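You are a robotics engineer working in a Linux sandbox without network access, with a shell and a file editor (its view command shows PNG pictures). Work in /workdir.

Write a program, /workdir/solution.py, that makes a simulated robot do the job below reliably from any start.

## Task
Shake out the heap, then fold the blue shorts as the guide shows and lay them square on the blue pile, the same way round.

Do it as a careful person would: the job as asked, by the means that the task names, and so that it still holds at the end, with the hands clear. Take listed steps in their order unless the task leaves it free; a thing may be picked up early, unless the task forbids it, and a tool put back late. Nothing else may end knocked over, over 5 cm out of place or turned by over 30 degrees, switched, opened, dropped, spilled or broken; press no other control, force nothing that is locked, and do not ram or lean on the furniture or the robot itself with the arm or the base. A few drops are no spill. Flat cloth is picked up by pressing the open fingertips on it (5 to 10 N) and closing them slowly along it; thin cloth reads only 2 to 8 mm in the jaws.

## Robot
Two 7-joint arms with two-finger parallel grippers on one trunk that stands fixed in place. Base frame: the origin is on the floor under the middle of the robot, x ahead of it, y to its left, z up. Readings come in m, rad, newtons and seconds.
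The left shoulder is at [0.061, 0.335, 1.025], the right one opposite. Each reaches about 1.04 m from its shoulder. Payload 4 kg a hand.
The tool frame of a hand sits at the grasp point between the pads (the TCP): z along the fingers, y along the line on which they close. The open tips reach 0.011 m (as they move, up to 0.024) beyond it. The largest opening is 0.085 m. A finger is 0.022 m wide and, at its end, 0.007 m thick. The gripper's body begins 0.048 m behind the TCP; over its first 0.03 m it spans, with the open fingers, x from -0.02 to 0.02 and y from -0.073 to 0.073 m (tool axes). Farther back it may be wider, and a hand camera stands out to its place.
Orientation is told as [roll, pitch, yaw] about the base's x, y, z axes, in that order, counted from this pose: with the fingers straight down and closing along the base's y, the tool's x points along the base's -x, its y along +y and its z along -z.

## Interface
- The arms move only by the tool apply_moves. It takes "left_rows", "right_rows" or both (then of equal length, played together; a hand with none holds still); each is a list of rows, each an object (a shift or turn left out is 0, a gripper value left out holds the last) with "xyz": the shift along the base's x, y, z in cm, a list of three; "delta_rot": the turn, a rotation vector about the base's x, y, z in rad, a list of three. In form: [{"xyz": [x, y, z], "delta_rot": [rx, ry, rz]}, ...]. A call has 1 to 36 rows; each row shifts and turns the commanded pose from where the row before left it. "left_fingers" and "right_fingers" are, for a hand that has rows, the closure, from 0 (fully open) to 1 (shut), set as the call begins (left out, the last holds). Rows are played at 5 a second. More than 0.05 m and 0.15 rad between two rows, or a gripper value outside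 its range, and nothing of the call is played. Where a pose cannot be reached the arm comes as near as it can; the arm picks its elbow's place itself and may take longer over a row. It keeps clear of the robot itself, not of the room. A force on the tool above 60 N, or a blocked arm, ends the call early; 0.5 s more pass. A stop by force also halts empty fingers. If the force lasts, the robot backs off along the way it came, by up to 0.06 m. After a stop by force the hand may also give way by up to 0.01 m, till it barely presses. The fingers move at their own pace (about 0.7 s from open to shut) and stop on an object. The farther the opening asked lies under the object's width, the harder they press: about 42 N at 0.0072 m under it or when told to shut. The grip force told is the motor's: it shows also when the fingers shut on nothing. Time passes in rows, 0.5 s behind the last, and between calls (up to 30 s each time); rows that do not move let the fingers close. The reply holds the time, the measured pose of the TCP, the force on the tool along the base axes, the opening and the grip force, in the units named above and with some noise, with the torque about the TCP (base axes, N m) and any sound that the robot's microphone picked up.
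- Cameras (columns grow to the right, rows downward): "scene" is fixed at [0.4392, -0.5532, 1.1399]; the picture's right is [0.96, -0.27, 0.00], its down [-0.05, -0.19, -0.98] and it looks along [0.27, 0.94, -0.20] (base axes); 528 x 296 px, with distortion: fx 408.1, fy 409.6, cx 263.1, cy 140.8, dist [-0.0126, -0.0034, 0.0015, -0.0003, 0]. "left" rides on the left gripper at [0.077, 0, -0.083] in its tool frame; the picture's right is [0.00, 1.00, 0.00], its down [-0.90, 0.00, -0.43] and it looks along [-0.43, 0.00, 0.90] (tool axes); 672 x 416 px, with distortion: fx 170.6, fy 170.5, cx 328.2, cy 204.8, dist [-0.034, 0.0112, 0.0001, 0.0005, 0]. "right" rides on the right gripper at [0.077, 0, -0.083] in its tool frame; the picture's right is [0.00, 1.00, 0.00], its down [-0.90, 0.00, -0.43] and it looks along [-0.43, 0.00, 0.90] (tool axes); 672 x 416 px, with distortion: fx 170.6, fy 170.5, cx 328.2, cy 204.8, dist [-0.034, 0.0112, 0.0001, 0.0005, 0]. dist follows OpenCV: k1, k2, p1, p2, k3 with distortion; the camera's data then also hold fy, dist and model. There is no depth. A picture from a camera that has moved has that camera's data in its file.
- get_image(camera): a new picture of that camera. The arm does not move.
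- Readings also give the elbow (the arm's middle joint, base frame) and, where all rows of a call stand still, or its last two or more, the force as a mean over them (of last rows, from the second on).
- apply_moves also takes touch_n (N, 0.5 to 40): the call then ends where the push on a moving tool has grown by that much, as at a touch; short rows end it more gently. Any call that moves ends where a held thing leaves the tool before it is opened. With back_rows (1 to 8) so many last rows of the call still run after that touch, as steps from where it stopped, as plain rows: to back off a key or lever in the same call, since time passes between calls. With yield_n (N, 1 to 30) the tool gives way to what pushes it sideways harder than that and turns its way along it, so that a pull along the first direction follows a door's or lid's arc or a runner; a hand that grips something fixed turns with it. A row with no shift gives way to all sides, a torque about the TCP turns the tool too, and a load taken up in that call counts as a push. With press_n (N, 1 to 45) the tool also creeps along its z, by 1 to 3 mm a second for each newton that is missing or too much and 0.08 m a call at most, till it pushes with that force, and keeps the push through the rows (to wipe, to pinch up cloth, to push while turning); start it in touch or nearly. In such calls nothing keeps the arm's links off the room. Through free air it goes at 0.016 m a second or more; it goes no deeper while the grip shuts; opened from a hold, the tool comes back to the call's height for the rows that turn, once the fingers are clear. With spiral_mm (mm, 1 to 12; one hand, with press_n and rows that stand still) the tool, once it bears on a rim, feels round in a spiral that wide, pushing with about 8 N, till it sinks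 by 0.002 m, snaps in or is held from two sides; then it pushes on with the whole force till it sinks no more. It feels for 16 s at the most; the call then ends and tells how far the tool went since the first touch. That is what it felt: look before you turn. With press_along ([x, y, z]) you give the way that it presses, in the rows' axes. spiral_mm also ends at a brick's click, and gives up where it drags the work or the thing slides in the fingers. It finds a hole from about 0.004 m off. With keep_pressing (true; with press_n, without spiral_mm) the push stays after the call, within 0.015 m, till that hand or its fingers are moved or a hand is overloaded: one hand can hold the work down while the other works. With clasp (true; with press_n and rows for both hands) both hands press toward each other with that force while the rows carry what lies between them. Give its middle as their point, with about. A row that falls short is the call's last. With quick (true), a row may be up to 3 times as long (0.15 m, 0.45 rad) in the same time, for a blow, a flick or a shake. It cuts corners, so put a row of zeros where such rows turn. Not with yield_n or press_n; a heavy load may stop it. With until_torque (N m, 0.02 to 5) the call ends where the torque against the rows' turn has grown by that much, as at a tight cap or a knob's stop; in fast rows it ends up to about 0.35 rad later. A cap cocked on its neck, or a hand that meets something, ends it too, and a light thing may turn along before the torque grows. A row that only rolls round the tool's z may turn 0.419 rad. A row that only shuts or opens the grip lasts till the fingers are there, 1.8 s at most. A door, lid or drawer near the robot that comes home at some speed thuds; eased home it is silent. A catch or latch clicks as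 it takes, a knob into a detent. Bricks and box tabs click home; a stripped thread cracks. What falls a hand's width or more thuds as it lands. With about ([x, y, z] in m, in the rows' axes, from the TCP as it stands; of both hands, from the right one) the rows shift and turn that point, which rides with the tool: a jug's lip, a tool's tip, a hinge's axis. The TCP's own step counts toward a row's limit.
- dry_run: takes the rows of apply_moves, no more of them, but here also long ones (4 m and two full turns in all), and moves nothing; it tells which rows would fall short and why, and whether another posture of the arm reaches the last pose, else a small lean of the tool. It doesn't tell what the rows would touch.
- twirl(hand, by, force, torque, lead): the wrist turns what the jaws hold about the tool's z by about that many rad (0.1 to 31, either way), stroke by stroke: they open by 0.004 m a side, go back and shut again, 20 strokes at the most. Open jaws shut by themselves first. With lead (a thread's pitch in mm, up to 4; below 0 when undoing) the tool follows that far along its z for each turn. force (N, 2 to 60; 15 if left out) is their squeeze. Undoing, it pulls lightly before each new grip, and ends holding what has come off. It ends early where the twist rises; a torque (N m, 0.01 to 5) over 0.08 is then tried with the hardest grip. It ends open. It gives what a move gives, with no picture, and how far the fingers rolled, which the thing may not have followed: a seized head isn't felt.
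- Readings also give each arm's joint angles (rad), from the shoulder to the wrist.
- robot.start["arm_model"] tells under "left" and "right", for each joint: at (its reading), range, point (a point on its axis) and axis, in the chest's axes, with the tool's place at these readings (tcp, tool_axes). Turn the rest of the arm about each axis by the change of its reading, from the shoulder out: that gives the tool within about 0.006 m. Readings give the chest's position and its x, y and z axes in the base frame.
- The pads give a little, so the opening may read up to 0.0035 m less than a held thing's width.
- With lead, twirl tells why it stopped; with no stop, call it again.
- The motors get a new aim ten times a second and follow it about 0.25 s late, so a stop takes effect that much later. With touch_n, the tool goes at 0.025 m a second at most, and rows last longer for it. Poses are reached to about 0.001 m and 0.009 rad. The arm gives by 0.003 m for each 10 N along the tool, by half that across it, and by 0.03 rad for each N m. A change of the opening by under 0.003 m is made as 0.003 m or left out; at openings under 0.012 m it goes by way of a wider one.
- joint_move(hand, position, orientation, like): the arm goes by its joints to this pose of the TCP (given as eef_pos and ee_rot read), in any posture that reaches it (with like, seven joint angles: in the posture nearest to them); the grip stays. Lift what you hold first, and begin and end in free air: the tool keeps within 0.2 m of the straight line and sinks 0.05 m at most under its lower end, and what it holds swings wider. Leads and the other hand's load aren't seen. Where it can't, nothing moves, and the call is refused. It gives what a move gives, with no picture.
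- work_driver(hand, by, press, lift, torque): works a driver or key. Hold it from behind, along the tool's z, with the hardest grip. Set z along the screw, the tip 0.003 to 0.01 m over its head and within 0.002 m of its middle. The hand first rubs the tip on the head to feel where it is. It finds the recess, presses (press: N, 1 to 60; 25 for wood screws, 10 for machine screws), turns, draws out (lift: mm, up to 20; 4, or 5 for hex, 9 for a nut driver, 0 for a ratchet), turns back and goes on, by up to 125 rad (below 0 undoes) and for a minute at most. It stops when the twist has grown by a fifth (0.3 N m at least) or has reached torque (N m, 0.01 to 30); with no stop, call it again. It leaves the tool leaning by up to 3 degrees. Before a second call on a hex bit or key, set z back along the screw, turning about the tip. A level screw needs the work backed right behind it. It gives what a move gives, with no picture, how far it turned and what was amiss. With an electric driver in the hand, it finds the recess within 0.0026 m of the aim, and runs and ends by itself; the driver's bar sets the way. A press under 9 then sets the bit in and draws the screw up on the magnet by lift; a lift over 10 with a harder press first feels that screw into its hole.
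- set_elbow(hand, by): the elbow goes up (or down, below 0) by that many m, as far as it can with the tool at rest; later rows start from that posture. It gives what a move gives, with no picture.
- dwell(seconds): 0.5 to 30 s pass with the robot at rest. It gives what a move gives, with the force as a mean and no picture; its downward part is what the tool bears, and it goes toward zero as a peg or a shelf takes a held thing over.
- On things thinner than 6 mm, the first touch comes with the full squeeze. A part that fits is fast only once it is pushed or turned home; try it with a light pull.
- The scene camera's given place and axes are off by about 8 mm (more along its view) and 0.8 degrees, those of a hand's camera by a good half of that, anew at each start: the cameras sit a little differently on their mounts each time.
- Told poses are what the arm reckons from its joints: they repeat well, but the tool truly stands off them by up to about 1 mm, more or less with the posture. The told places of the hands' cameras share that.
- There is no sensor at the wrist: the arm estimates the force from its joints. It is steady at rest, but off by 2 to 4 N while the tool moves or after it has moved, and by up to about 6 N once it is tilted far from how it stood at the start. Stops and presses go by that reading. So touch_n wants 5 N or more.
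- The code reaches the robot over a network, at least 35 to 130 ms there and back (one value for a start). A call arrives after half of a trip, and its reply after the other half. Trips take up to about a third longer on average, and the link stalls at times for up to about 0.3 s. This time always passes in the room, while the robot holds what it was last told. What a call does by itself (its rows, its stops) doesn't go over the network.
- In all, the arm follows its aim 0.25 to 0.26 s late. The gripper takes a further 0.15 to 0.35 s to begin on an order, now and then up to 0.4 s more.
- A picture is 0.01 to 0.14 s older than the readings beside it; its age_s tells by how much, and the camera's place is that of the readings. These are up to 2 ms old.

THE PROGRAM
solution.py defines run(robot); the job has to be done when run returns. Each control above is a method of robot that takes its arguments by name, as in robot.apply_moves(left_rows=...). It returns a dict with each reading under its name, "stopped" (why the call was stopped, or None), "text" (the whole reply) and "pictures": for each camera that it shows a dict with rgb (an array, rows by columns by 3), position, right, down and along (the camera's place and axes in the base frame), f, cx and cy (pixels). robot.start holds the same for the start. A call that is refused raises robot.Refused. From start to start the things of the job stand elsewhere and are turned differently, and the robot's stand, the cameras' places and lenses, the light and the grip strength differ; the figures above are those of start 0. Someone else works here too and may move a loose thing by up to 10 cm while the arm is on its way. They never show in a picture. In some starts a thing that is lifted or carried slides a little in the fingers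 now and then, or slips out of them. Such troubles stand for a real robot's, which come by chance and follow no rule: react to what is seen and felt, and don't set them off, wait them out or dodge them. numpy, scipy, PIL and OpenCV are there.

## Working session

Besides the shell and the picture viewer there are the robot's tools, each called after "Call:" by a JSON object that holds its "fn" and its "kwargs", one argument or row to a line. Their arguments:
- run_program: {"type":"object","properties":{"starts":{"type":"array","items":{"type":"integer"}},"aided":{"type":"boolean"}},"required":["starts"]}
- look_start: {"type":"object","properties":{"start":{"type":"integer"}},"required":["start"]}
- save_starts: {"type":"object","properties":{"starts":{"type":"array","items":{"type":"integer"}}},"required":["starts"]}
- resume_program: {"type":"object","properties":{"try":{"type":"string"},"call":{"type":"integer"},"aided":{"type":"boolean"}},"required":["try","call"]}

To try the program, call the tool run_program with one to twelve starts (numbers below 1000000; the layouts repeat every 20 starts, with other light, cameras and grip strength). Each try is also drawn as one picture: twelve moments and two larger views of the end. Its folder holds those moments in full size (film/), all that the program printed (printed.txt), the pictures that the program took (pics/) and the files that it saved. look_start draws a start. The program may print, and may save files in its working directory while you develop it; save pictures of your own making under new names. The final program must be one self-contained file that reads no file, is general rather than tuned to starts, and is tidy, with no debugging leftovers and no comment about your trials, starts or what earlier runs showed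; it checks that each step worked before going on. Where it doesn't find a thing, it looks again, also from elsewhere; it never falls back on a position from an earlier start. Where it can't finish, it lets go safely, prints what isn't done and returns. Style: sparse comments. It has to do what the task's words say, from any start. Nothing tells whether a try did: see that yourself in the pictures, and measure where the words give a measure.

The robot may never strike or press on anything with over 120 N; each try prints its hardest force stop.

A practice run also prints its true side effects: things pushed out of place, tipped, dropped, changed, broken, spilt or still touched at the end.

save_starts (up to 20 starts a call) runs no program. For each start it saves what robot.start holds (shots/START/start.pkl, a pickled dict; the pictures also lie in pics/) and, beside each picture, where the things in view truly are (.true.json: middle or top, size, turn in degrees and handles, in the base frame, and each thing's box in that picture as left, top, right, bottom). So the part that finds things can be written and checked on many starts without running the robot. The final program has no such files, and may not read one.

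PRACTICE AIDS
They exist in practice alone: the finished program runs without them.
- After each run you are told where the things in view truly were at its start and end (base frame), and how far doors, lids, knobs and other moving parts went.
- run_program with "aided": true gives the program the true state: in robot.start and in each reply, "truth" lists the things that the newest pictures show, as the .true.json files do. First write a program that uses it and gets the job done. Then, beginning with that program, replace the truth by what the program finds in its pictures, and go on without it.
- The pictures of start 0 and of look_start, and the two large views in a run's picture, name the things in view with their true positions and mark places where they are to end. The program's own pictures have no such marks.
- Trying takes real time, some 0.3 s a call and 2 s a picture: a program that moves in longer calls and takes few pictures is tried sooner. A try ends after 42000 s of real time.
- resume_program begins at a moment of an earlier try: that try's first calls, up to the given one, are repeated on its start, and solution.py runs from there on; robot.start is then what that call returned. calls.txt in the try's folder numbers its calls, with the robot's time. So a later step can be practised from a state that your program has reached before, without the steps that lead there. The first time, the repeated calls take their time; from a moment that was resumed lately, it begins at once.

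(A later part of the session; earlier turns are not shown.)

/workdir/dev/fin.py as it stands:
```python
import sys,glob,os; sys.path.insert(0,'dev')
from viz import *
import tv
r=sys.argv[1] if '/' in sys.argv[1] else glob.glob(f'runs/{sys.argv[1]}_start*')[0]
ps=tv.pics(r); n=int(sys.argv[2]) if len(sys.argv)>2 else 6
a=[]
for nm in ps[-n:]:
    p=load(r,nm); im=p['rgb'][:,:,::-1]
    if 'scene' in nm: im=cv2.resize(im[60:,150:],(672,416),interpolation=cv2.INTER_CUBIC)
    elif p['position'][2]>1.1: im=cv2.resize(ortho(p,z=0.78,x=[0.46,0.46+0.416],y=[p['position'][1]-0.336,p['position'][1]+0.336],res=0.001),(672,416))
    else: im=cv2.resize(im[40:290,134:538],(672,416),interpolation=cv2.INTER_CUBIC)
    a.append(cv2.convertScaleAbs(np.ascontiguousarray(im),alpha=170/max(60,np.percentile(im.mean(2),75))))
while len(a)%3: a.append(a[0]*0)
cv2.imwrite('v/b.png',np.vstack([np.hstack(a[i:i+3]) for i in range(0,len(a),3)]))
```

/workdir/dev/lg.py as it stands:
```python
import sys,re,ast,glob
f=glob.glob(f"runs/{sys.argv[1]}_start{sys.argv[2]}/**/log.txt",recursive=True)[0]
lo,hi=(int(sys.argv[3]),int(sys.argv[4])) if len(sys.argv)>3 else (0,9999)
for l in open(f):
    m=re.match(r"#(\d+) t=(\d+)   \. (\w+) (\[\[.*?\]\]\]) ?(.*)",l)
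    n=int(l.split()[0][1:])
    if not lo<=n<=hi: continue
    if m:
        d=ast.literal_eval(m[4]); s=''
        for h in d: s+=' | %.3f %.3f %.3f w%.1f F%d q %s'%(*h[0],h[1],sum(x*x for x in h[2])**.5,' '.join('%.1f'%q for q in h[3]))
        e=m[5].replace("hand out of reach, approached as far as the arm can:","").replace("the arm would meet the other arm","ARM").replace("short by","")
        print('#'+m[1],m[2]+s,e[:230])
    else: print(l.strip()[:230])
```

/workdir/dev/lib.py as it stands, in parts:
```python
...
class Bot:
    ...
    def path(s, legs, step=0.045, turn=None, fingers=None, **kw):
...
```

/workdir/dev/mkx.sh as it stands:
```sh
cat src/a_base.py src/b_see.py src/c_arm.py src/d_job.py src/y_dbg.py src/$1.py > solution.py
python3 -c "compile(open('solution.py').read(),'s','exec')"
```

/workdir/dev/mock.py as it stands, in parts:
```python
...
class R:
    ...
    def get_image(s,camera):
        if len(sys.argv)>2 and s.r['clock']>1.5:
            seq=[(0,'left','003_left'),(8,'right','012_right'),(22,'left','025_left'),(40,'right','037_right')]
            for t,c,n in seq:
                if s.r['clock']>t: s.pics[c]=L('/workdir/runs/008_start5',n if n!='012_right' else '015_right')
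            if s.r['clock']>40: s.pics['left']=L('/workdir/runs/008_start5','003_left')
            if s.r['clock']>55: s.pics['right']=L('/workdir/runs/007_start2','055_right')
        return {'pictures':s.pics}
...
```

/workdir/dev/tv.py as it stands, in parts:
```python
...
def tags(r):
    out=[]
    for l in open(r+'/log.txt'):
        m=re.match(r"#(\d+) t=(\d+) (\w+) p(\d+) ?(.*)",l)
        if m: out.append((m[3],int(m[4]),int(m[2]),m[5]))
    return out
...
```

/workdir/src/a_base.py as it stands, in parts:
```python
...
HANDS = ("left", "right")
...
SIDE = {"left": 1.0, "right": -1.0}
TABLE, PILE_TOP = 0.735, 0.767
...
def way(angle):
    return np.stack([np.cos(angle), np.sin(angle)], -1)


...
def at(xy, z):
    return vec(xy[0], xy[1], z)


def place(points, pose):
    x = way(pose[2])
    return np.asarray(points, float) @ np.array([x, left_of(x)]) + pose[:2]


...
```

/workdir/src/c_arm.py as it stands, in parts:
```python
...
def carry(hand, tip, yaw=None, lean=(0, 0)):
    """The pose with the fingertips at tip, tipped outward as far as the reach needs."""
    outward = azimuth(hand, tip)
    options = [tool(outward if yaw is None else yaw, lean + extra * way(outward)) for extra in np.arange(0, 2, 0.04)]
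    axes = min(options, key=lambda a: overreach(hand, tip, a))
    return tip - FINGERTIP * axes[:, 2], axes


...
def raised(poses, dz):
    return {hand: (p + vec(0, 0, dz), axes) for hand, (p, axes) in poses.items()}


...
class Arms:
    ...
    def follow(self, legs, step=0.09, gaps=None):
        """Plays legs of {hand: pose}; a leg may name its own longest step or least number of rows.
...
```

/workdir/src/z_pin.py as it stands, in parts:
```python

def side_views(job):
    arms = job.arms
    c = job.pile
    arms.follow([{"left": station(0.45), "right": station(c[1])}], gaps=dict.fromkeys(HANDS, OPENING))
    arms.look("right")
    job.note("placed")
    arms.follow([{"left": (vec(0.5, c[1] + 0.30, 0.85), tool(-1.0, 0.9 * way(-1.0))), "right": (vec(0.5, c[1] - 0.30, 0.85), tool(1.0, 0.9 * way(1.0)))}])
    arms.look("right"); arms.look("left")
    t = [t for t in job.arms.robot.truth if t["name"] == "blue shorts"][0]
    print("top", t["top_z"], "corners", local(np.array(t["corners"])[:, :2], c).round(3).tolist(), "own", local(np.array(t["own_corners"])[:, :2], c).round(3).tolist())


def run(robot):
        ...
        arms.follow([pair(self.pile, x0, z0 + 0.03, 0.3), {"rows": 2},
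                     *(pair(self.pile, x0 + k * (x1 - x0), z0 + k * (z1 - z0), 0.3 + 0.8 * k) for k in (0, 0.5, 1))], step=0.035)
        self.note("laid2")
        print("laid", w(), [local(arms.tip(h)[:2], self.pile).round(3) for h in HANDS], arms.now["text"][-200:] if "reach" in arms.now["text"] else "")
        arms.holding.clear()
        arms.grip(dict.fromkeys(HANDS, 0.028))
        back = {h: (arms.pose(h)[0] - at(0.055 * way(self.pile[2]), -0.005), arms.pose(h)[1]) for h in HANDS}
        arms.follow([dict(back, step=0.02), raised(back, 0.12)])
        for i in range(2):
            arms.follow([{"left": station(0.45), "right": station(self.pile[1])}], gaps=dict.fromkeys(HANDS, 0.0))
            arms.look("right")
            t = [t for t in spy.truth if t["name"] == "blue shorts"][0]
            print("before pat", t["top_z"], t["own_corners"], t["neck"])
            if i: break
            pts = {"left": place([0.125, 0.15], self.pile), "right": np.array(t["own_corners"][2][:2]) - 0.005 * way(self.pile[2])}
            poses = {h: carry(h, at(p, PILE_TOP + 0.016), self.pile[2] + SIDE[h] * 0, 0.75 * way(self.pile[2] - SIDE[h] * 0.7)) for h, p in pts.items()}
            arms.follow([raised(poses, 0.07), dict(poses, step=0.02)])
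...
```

View /workdir/v/b.png

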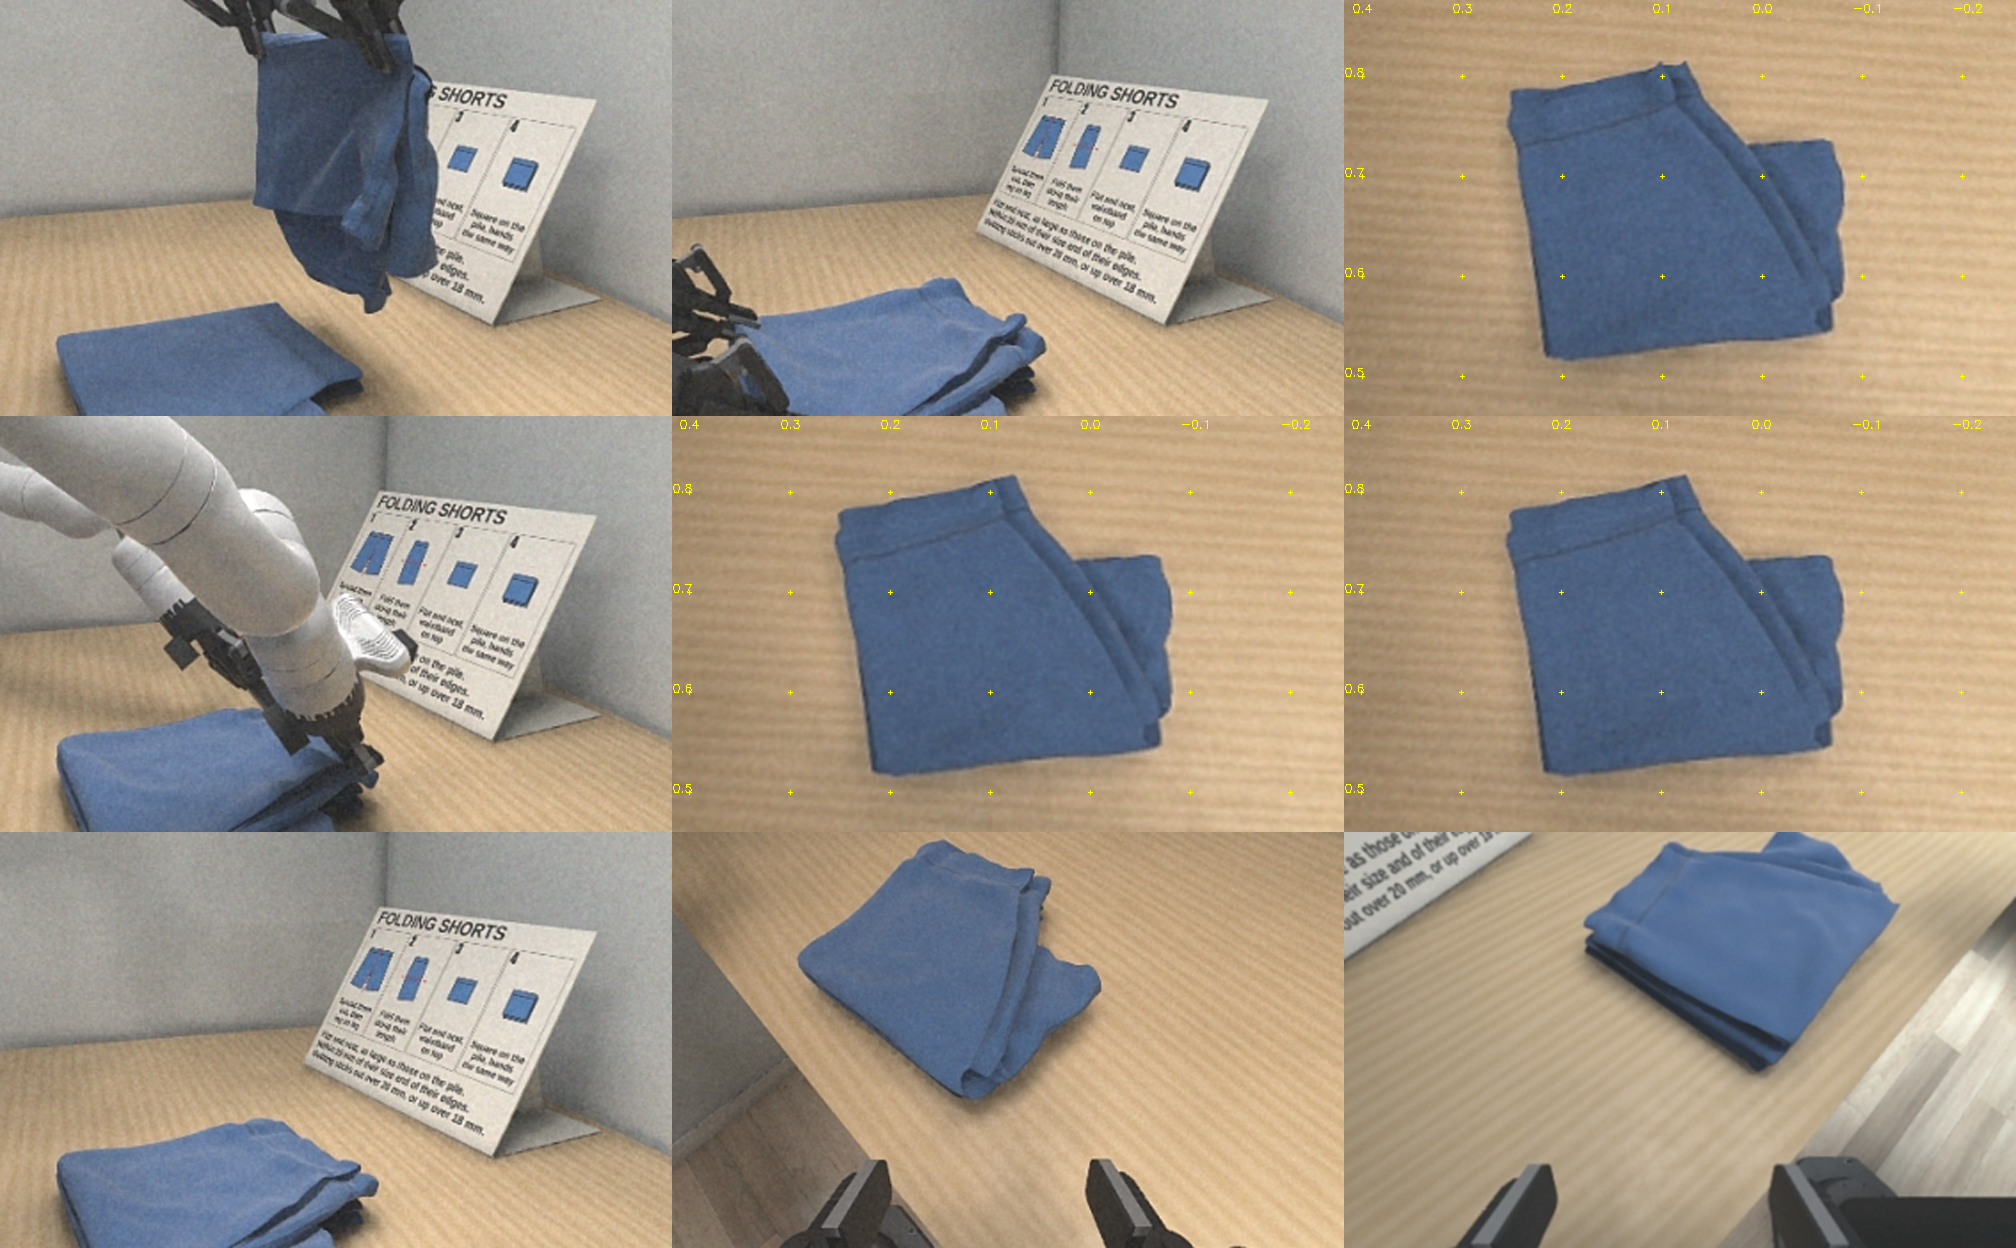

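```bash
cd /workdir && python3 - <<'EOF'
import sys; sys.path.insert(0,'dev')
import tv
for s in (0,1,6,7,8,11,4,5,3,9,10):
    print(s,[(l.split()[1],' '.join(l.split()[2:7])[:42]) for l in open(f'runs/011_start{s}/log.txt') if 'TROUBLE' in l], [(t[1],t[2]) for t in tv.tags(f'runs/011_start{s}') if t[0]=='survey'])
EOF
python3 dev/tv.py 011 '0:survey:2,0:survey:-1,1:survey:2,1:survey:-1,6:survey:2,6:survey:-1,7:survey:2,7:survey:-1,8:survey:2,8:survey:3,11:survey:2,11:survey:3,11:survey:-1,4:survey:1,4:survey:-1,5:survey:1,5:survey:-1,3:survey:1,9:survey:1,10:survey:1' 0.38,1.02,-0.80,-0.02 0.002 5
```

```text
0 [('t=60', 'TROUBLE stopped in row 12'), ('t=133', 'TROUBLE the waistband does not'), ('t=183', 'TROUBLE the waistband does not'), ('t=230', 'TROUBLE the waistband does not')] [(7, 133), (9, 135), (12, 183), (14, 185), (17, 230), (19, 232)]
1 [('t=89', 'TROUBLE the waistband does not'), ('t=105', 'TROUBLE stopped in row 14'), ('t=207', 'TROUBLE the waistband does not')] [(5, 89), (7, 91), (9, 108), (16, 207), (18, 209)]
6 [('t=47', 'TROUBLE a hand did not'), ('t=116', 'TROUBLE the waistband does not'), ('t=160', 'TROUBLE the waistband does not'), ('t=168', 'TROUBLE a pinch caught no')] [(6, 116), (8, 118), (11, 160), (13, 162), (15, 172)]
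7 [('t=87', 'TROUBLE the waistband does not'), ('t=133', 'TROUBLE the waistband does not'), ('t=177', 'TROUBLE the waistband does not'), ('t=226', 'TROUBLE the waistband does not'), ('t=238', 'TROUBLE a pinch caught no'), ('t=240', 'TROUBLE stopped in row 2')] [(5, 87), (7, 88), (10, 133), (12, 134), (15, 177), (17, 179), (20, 226), (22, 228), (24, 243)]
8 [('t=86', 'TROUBLE the waistband does not')] [(5, 86), (7, 88), (10, 134), (12, 161), (14, 177), (17, 202)]
11 [('t=50', 'TROUBLE a hand did not'), ('t=118', 'TROUBLE the waistband does not'), ('t=162', 'TROUBLE the waistband does not'), ('t=243', 'TROUBLE the shorts do not')] [(6, 118), (8, 120), (11, 162), (13, 164), (16, 206), (18, 232), (20, 243), (22, 244)]
4 [('t=50', 'TROUBLE a hand did not'), ('t=135', 'TROUBLE the shorts do not'), ('t=231', 'TROUBLE the waistband does not')] [(6, 114), (8, 135), (10, 137), (17, 231), (19, 233)]
5 [('t=178', 'TROUBLE the legs do not'), ('t=204', 'TROUBLE the shorts do not')] [(5, 95), (7, 122), (9, 134), (11, 147), (13, 161), (15, 178), (17, 180), (19, 204)]
3 [('t=166', 'TROUBLE the legs do not'), ('t=246', 'TROUBLE the legs do not')] [(5, 90), (7, 110), (9, 124), (11, 137), (13, 150), (15, 166), (17, 169), (19, 186), (21, 200), (23, 218), (25, 232), (27, 246)]
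9 [('t=188', 'TROUBLE the legs do not')] [(5, 89), (7, 109), (9, 127), (11, 144), (13, 158), (15, 171), (17, 188), (19, 189)]
10 [] [(5, 85), (7, 105), (9, 123), (11, 137), (13, 155), (15, 172), (18, 196)]
```

View /workdir/v/b.png

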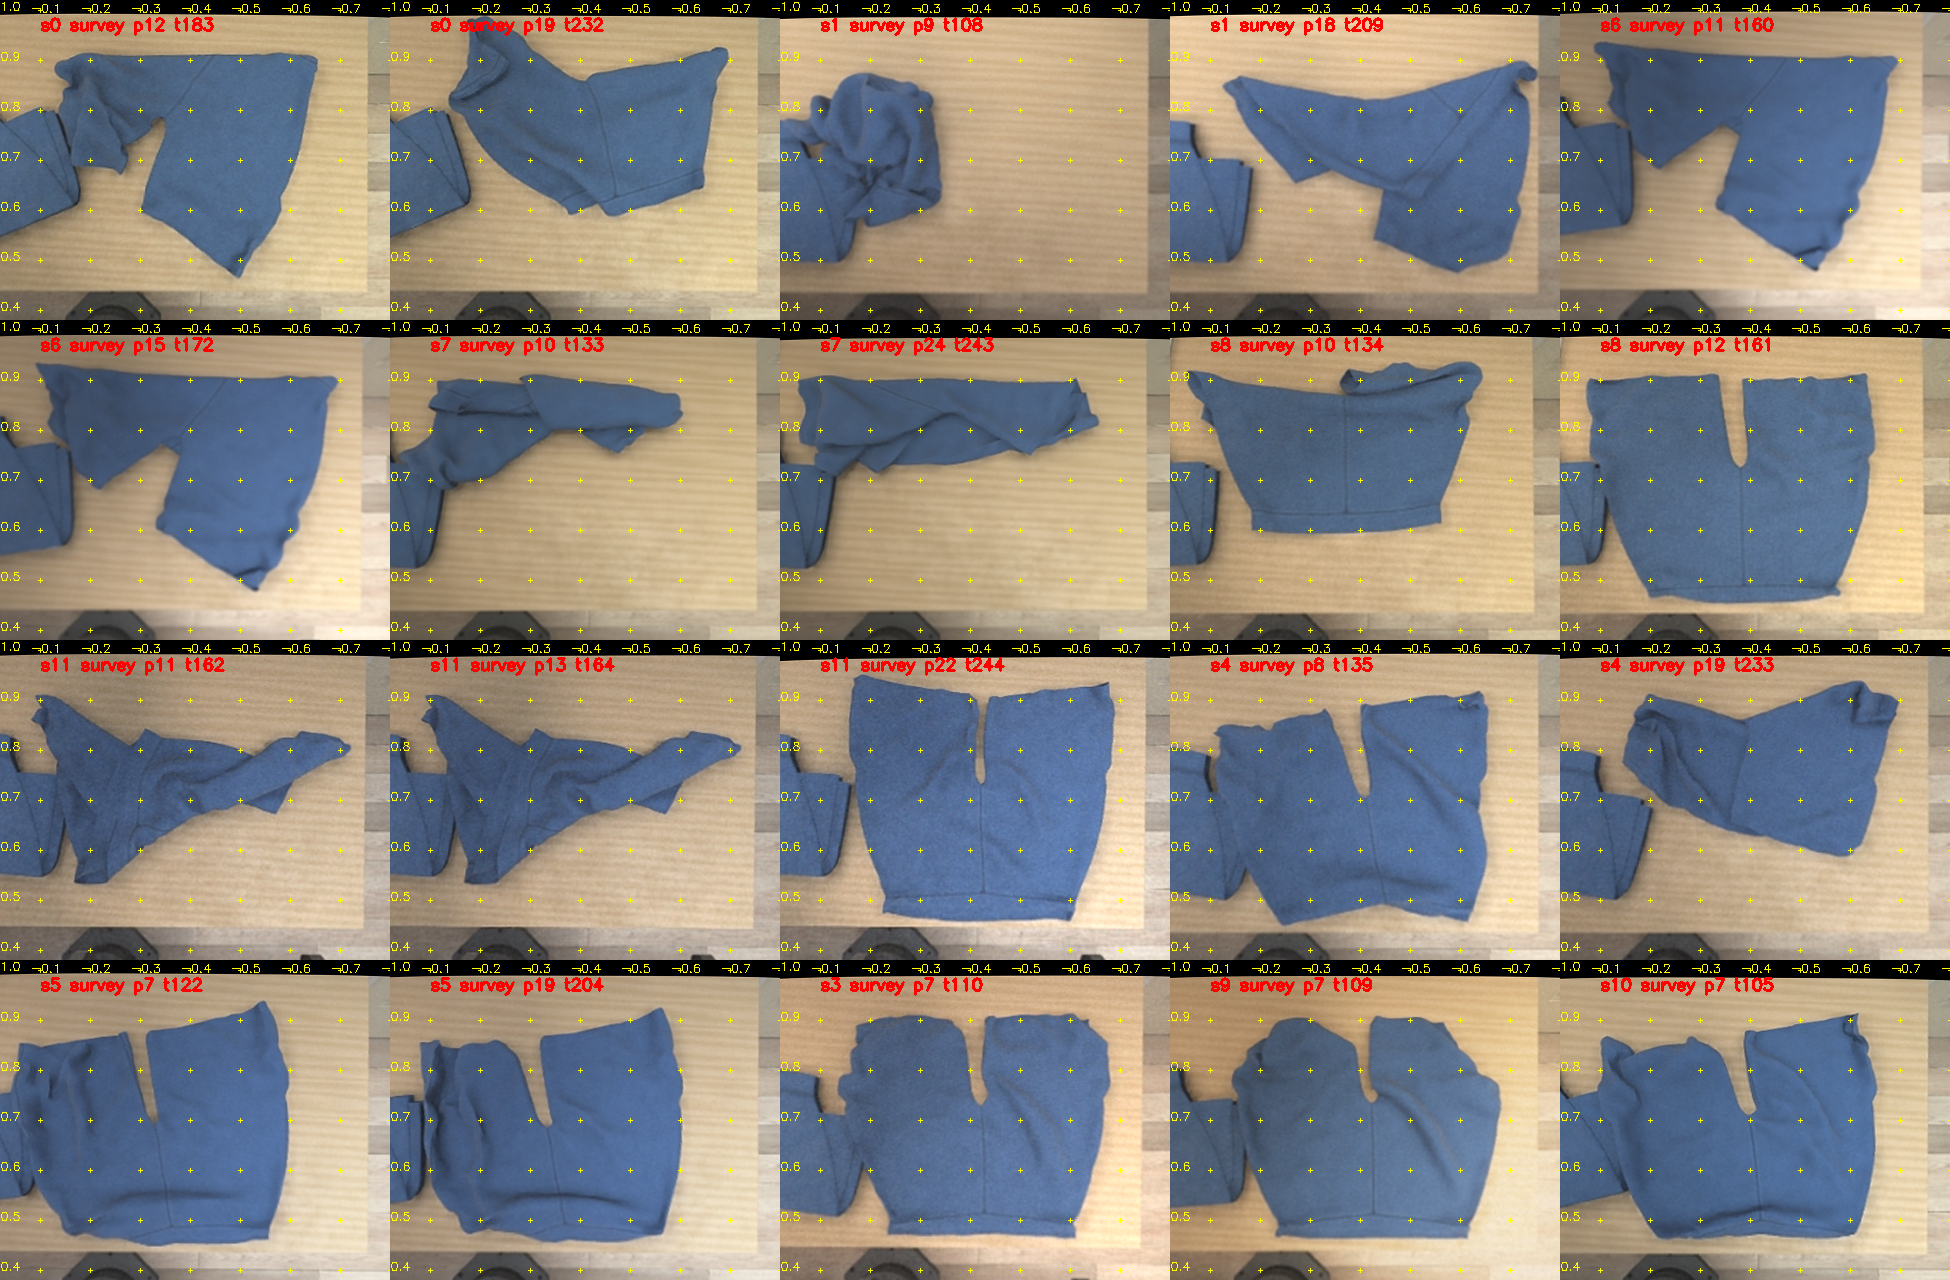

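```bash
cd /workdir && grep -A1 "fold2\|hang1" runs/011_start8/log.txt | grep true | cut -c1-200 && python3 - <<'EOF'
s=open('src/z_pin.py').read()
a=s.index("        for i in range(2):"); b=s.index("        side_views(job)\n    except")
s=s[:a]+'''        def tell(tag):
            spy.get_image(camera="scene")
            t = [t for t in spy.truth if t["name"] == "blue shorts"][0]
            print(tag, t["top_z"], [c[2] for c in t["own_corners"]], t["neck"][2], round(spy.r["clock"]))
        tell("laid")
        for L, R in (([-0.125, 0.135], [-0.125, -0.115]), ([-0.125, 0.06], [0.03, -0.135]), ([0.125, 0.145], [-0.125, -0.03]), ([-0.04, 0.14], [-0.04, -0.12]), ([0.04, 0.14], [0.125, 0.0])):
            pts = {"left": place(L, self.pile), "right": place(R, self.pile)}
            poses = {h: carry(h, at(p, PILE_TOP + 0.014), self.pile[2] - np.pi / 2, 0.5 * way(self.pile[2] - SIDE[h] * 0.9)) for h, p in pts.items()}
            miss = arms.follow([raised(poses, 0.06), dict(poses, step=0.025), {"rows": 2}, dict(raised(poses, 0.06), step=0.04)], gaps=dict.fromkeys(HANDS, 0.0))
            tell("pat %.3f" % miss)
'''+s[b:]
open('src/z_pin.py','w').write(s)
EOF
sh dev/mkx.sh z_pin
```

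```text
#71 t=191     true [[0.81, -0.578, 0.888], [0.791, -0.557, 0.853], [0.624, -0.194, 0.915], [0.632, -0.188, 0.927]] [0.61, -0.164, 1.094] 0.16 1.127
#77 t=202     true [[0.566, -0.586, 0.744], [0.603, -0.584, 0.739], [0.827, -0.288, 0.736], [0.839, -0.273, 0.736]] [0.781, -0.12, 0.737] 0.42 0.791
```

Call:
{"fn": "resume_program", "kwargs": {
  "try": "011_start2",
  "call": 47,
  "aided": true
}}

```text
start 2: the program ran to its end; ended at 186 s after 35 calls; force stops 0; side effects: none; picture: runs/015_start2/film.png
truly, at the start (base frame, m): blue shorts middle [0.641, 0.435, 0.767], its own corners (two of the hem, then the upper outer ends) [[0.62, 0.484, 0.736], [0.604, 0.354, 0.736], [0.617, 0.365, 0.763], [0.591, 0.42, 0.737]], the middle of its top edge [0.672, 0.358, 0.803], 21% lying open; folded blue shorts middle [0.668, 0.08, 0.759], turned -83.0 degrees; folded blue shorts middle [0.659, 0.079, 0.743], turned -84.0 degrees
truly, at the end (base frame, m): blue shorts middle [0.655, 0.087, 0.777], its own corners (two of the hem, then the upper outer ends) [[0.742, -0.072, 0.778], [0.681, -0.074, 0.768], [0.808, 0.094, 0.807], [0.819, 0.069, 0.783]], the middle of its top edge [0.781, 0.23, 0.781], 32% lying open; folded blue shorts middle [0.668, 0.08, 0.759], turned -83.0 degrees; folded blue shorts middle [0.659, 0.079, 0.743], turned -84.0 degrees
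closed [8.5, 8.1]
lifted [7.2, 7.5]
laid [7.2, 7.2] [array([-0.114,  0.116]), array([-0.114, -0.11 ])] 
laid 0.806 [0.778, 0.768, 0.806, 0.783] 0.781 157
pat 0.048 0.806 [0.778, 0.768, 0.806, 0.783] 0.781 163
pat 0.001 0.807 [0.778, 0.768, 0.807, 0.783] 0.781 166
pat 0.249 0.807 [0.778, 0.768, 0.807, 0.783] 0.781 171
pat 0.098 0.807 [0.778, 0.768, 0.807, 0.783] 0.781 174
pat 0.141 0.807 [0.778, 0.768, 0.807, 0.783] 0.781 178
top 0.807 corners [[-0.137, 0.128], [-0.143, -0.138], [0.051, -0.162], [0.134, 0.145]] own [[0.053, -0.161], [-0.008, -0.155], [0.138, -0.003], [0.146, -0.03]]
real 240
```

```bash
cd /workdir && python3 dev/fin.py 015 6
```

```text
(no output)
```

View /workdir/v/b.png

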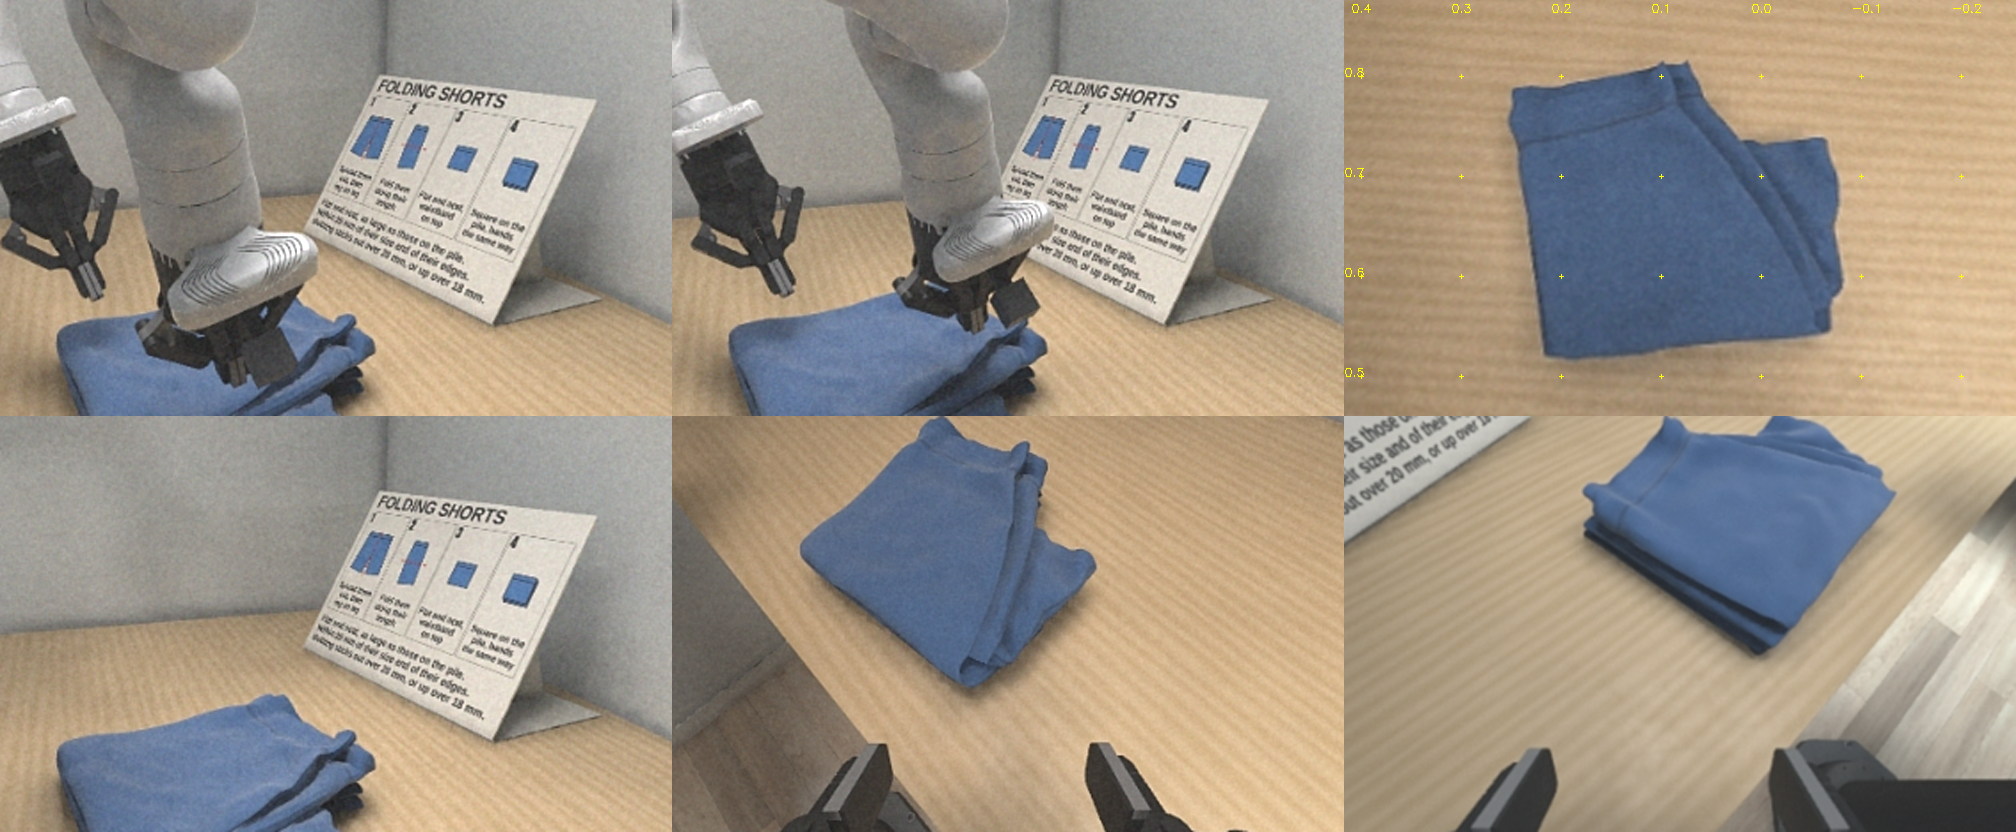

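```bash
cd /workdir && python3 dev/lg.py 015 2 12 40 | cut -c1-300 | head -30; python3 - <<'EOF'
s=open('src/z_pin.py').read()
a=s.index("        for L, R in"); b=s.index("        side_views(job)\n    except")
s=s[:a]+'''        arms.follow([{h: carry(h, at(place([-0.05, 0.15 * SIDE[h]], self.pile), 0.92), self.pile[2] - 0.4 * SIDE[h]) for h in HANDS}], gaps=dict.fromkeys(HANDS, 0.0))
        for L, R in (([0.122, 0.148], [0.035, -0.14]), ([-0.122, 0.135], [0.128, -0.005]), ([-0.122, 0.06], [-0.122, -0.12]), ([-0.04, 0.14], [-0.04, -0.12]), ([0.04, 0.14], [-0.122, -0.04])):
            pts = {"left": place(L, self.pile), "right": place(R, self.pile)}
            poses = {h: carry(h, at(p, PILE_TOP + 0.012), None, 0.35 * way(-SIDE[h] * 1.2)) for h, p in pts.items()}
            miss = arms.follow([raised(poses, 0.06), dict(poses, step=0.025), {"rows": 2}, dict(raised(poses, 0.06), step=0.04)], gaps=dict.fromkeys(HANDS, 0.0))
            tell("pat %.3f" % miss)
'''+s[b:]
open('src/z_pin.py','w').write(s)
EOF
sh dev/mkx.sh z_pin
```

```text
#13 160 | 0.519 0.204 0.863 w0.0 F2 q -0.7 1.1 -1.5 2.2 -1.5 -0.8 3.0 | 0.556 -0.056 0.859 w0.0 F2 q -0.1 0.7 -0.6 1.8 0.2 0.3 -2.0 ['left  row 3 (row 3: joint 7 at its end (1 is at the shoulder);  0.007 m and 0.07 rad)']
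#14 163 | 0.524 0.208 0.810 w0.0 F2 q -0.6 0.9 -1.0 2.1 -1.6 -0.4 3.1 | 0.554 -0.056 0.829 w0.0 F3 q -0.0 0.8 -0.6 1.8 0.3 0.2 -2.0 ['left  row 6 (row 6: joint 7 at its end (1 is at the shoulder);  0.019 m and 0.0 rad)']
#16 166 | 0.533 0.133 0.858 w0.0 F2 q -0.5 0.9 -1.3 2.0 -1.7 -0.7 3.1 | 0.711 -0.058 0.858 w0.0 F1 q -0.0 1.0 -0.6 1.2 0.2 0.7 -1.9 
#18 169 | 0.544 0.139 0.859 w0.0 F2 q -0.6 1.2 -1.5 2.0 -1.6 -1.0 3.1 | 0.656 -0.029 0.858 w0.0 F2 q 0.0 0.9 -0.6 1.4 0.2 0.5 -1.9 ['left  row 1 (row 1: joint 7 at its end (1 is at the shoulder);  0.076 m and 0.017 rad)']
#19 170 | 0.545 0.139 0.859 w0.0 F2 q -0.6 1.2 -1.6 2.0 -1.5 -1.0 3.1 | 0.646 -0.024 0.853 w0.0 F1 q 0.0 0.9 -0.6 1.5 0.2 0.5 -2.0 ['left  row 1 (row 1: joint 7 at its end (1 is at the shoulder);  0.022 m and 0.0 rad)']
#20 171 | 0.546 0.140 0.859 w0.0 F3 q -0.6 1.2 -1.6 2.0 -1.5 -1.0 3.1 | 0.631 -0.017 0.854 w0.0 F2 q 0.0 0.8 -0.6 1.5 0.2 0.5 -2.0 ['left  row 3 (row 3: joint 7 at its end (1 is at the shoulder);  0.035 m and 0.0 rad)']
#22 172 | 0.546 0.141 0.859 w0.0 F3 q -0.6 1.2 -1.6 2.0 -1.5 -1.0 3.1 | 0.636 -0.032 0.856 w0.0 F2 q 0.0 0.8 -0.6 1.5 0.2 0.5 -2.0 ['left  row 1 (row 1: joint 7 at its end (1 is at the shoulder);  0.05 m and 0.0 rad)']
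#23 173 | 0.547 0.143 0.856 w0.0 F2 q -0.6 1.2 -1.5 2.0 -1.5 -1.0 3.1 | 0.636 -0.037 0.844 w0.0 F1 q 0.0 0.9 -0.6 1.5 0.2 0.5 -1.9 ['left  row 1 (row 1: joint 7 at its end (1 is at the shoulder);  0.021 m and 0.0 rad)']
#24 174 | 0.549 0.144 0.857 w0.0 F2 q -0.6 1.2 -1.5 2.0 -1.5 -1.0 3.1 | 0.638 -0.042 0.850 w0.0 F1 q -0.0 0.9 -0.6 1.5 0.2 0.5 -1.9 ['left  row 3 (row 3: joint 7 at its end (1 is at the shoulder);  0.032 m and 0.0 rad)']
#26 175 | 0.557 0.152 0.857 w0.0 F2 q -0.6 1.3 -1.6 2.0 -1.5 -1.1 3.1 | 0.688 0.002 0.852 w0.0 F2 q 0.1 0.9 -0.6 1.3 0.2 0.6 -2.0 ['left  row 1 (row 1: joint 7 at its end (1 is at the shoulder);  0.042 m and 0.035 rad)']
#27 176 | 0.566 0.158 0.853 w0.0 F1 q -0.6 1.1 -1.4 2.0 -1.6 -0.8 3.1 | 0.703 0.014 0.844 w0.0 F2 q 0.1 1.0 -0.6 1.2 0.3 0.6 -2.0 ['left  row 1 (row 1: joint 7 at its end (1 is at the shoulder);  0.012 m and 0.017 rad)']
#28 178 | 0.568 0.158 0.853 w0.0 F1 q -0.6 1.1 -1.4 2.0 -1.5 -0.9 3.1 | 0.724 0.033 0.848 w0.0 F3 q 0.1 1.0 -0.5 1.1 0.3 0.6 -2.0 ['left  row 3 (row 3: joint 7 at its end (1 is at the shoulder);  0.034 m and 0.017 rad)']
#30 180 | 0.540 0.451 1.160 w85.2 F1 q -1.0 0.7 -1.6 1.1 -2.3 -1.7 2.8 | 0.540 0.082 1.159 w84.8 F1 q 0.7 0.9 -0.5 0.2 0.6 2.0 -0.8 
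#32 t=180 placed p11
#32 t=180     true [[0.742, -0.072, 0.778], [0.681, -0.074, 0.768], [0.808, 0.094, 0.807], [0.819, 0.069, 0.783]] [0.781, 0.23, 0.781] 0.32 0.807
#33 186 | 0.509 0.396 0.919 w84.8 F1 q -0.9 2.0 -2.7 2.0 -1.6 -2.0 3.1 | 0.508 -0.160 0.912 w84.8 F2 q -0.6 0.6 -0.9 2.2 0.9 -0.1 -0.2 ['left  row 4 (row 4: joint 7 at its end (1 is at the shoulder);  0.008 m and 0.035 rad)']
```

Call:
{"fn": "resume_program", "kwargs": {
  "try": "011_start2",
  "call": 47,
  "aided": true
}}

```text
start 2: the program ran to its end; ended at 187 s after 29 calls; force stops 0; side effects: none; picture: runs/016_start2/film.png
truly, at the start (base frame, m): blue shorts middle [0.641, 0.435, 0.767], its own corners (two of the hem, then the upper outer ends) [[0.62, 0.484, 0.736], [0.604, 0.354, 0.736], [0.617, 0.365, 0.763], [0.591, 0.42, 0.737]], the middle of its top edge [0.672, 0.358, 0.803], 21% lying open; folded blue shorts middle [0.668, 0.08, 0.759], turned -83.0 degrees; folded blue shorts middle [0.659, 0.079, 0.743], turned -84.0 degrees
truly, at the end (base frame, m): blue shorts middle [0.655, 0.085, 0.777], its own corners (two of the hem, then the upper outer ends) [[0.741, -0.076, 0.776], [0.68, -0.074, 0.768], [0.811, 0.088, 0.79], [0.821, 0.066, 0.773]], the middle of its top edge [0.781, 0.232, 0.775], 32% lying open; folded blue shorts middle [0.668, 0.08, 0.759], turned -83.0 degrees; folded blue shorts middle [0.659, 0.079, 0.743], turned -84.0 degrees
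closed [8.5, 8.1]
lifted [7.2, 7.5]
laid [7.2, 7.2] [array([-0.114,  0.114]), array([-0.114, -0.11 ])] 
laid 0.807 [0.779, 0.768, 0.807, 0.783] 0.781 158
pat 0.001 0.807 [0.777, 0.768, 0.807, 0.783] 0.775 166
pat 0.001 0.796 [0.777, 0.768, 0.79, 0.773] 0.775 169
pat 0.001 0.795 [0.777, 0.768, 0.79, 0.773] 0.775 172
pat 0.002 0.795 [0.776, 0.768, 0.79, 0.773] 0.775 175
pat 0.001 0.794 [0.776, 0.768, 0.79, 0.773] 0.775 178
top 0.794 corners [[-0.136, 0.127], [-0.143, -0.139], [0.051, -0.164], [0.134, 0.147]] own [[0.051, -0.164], [-0.009, -0.155], [0.14, -0.01], [0.147, -0.033]]
real 262
```

```bash
cd /workdir && python3 dev/fin.py 016 6
```

```text
(no output)
```

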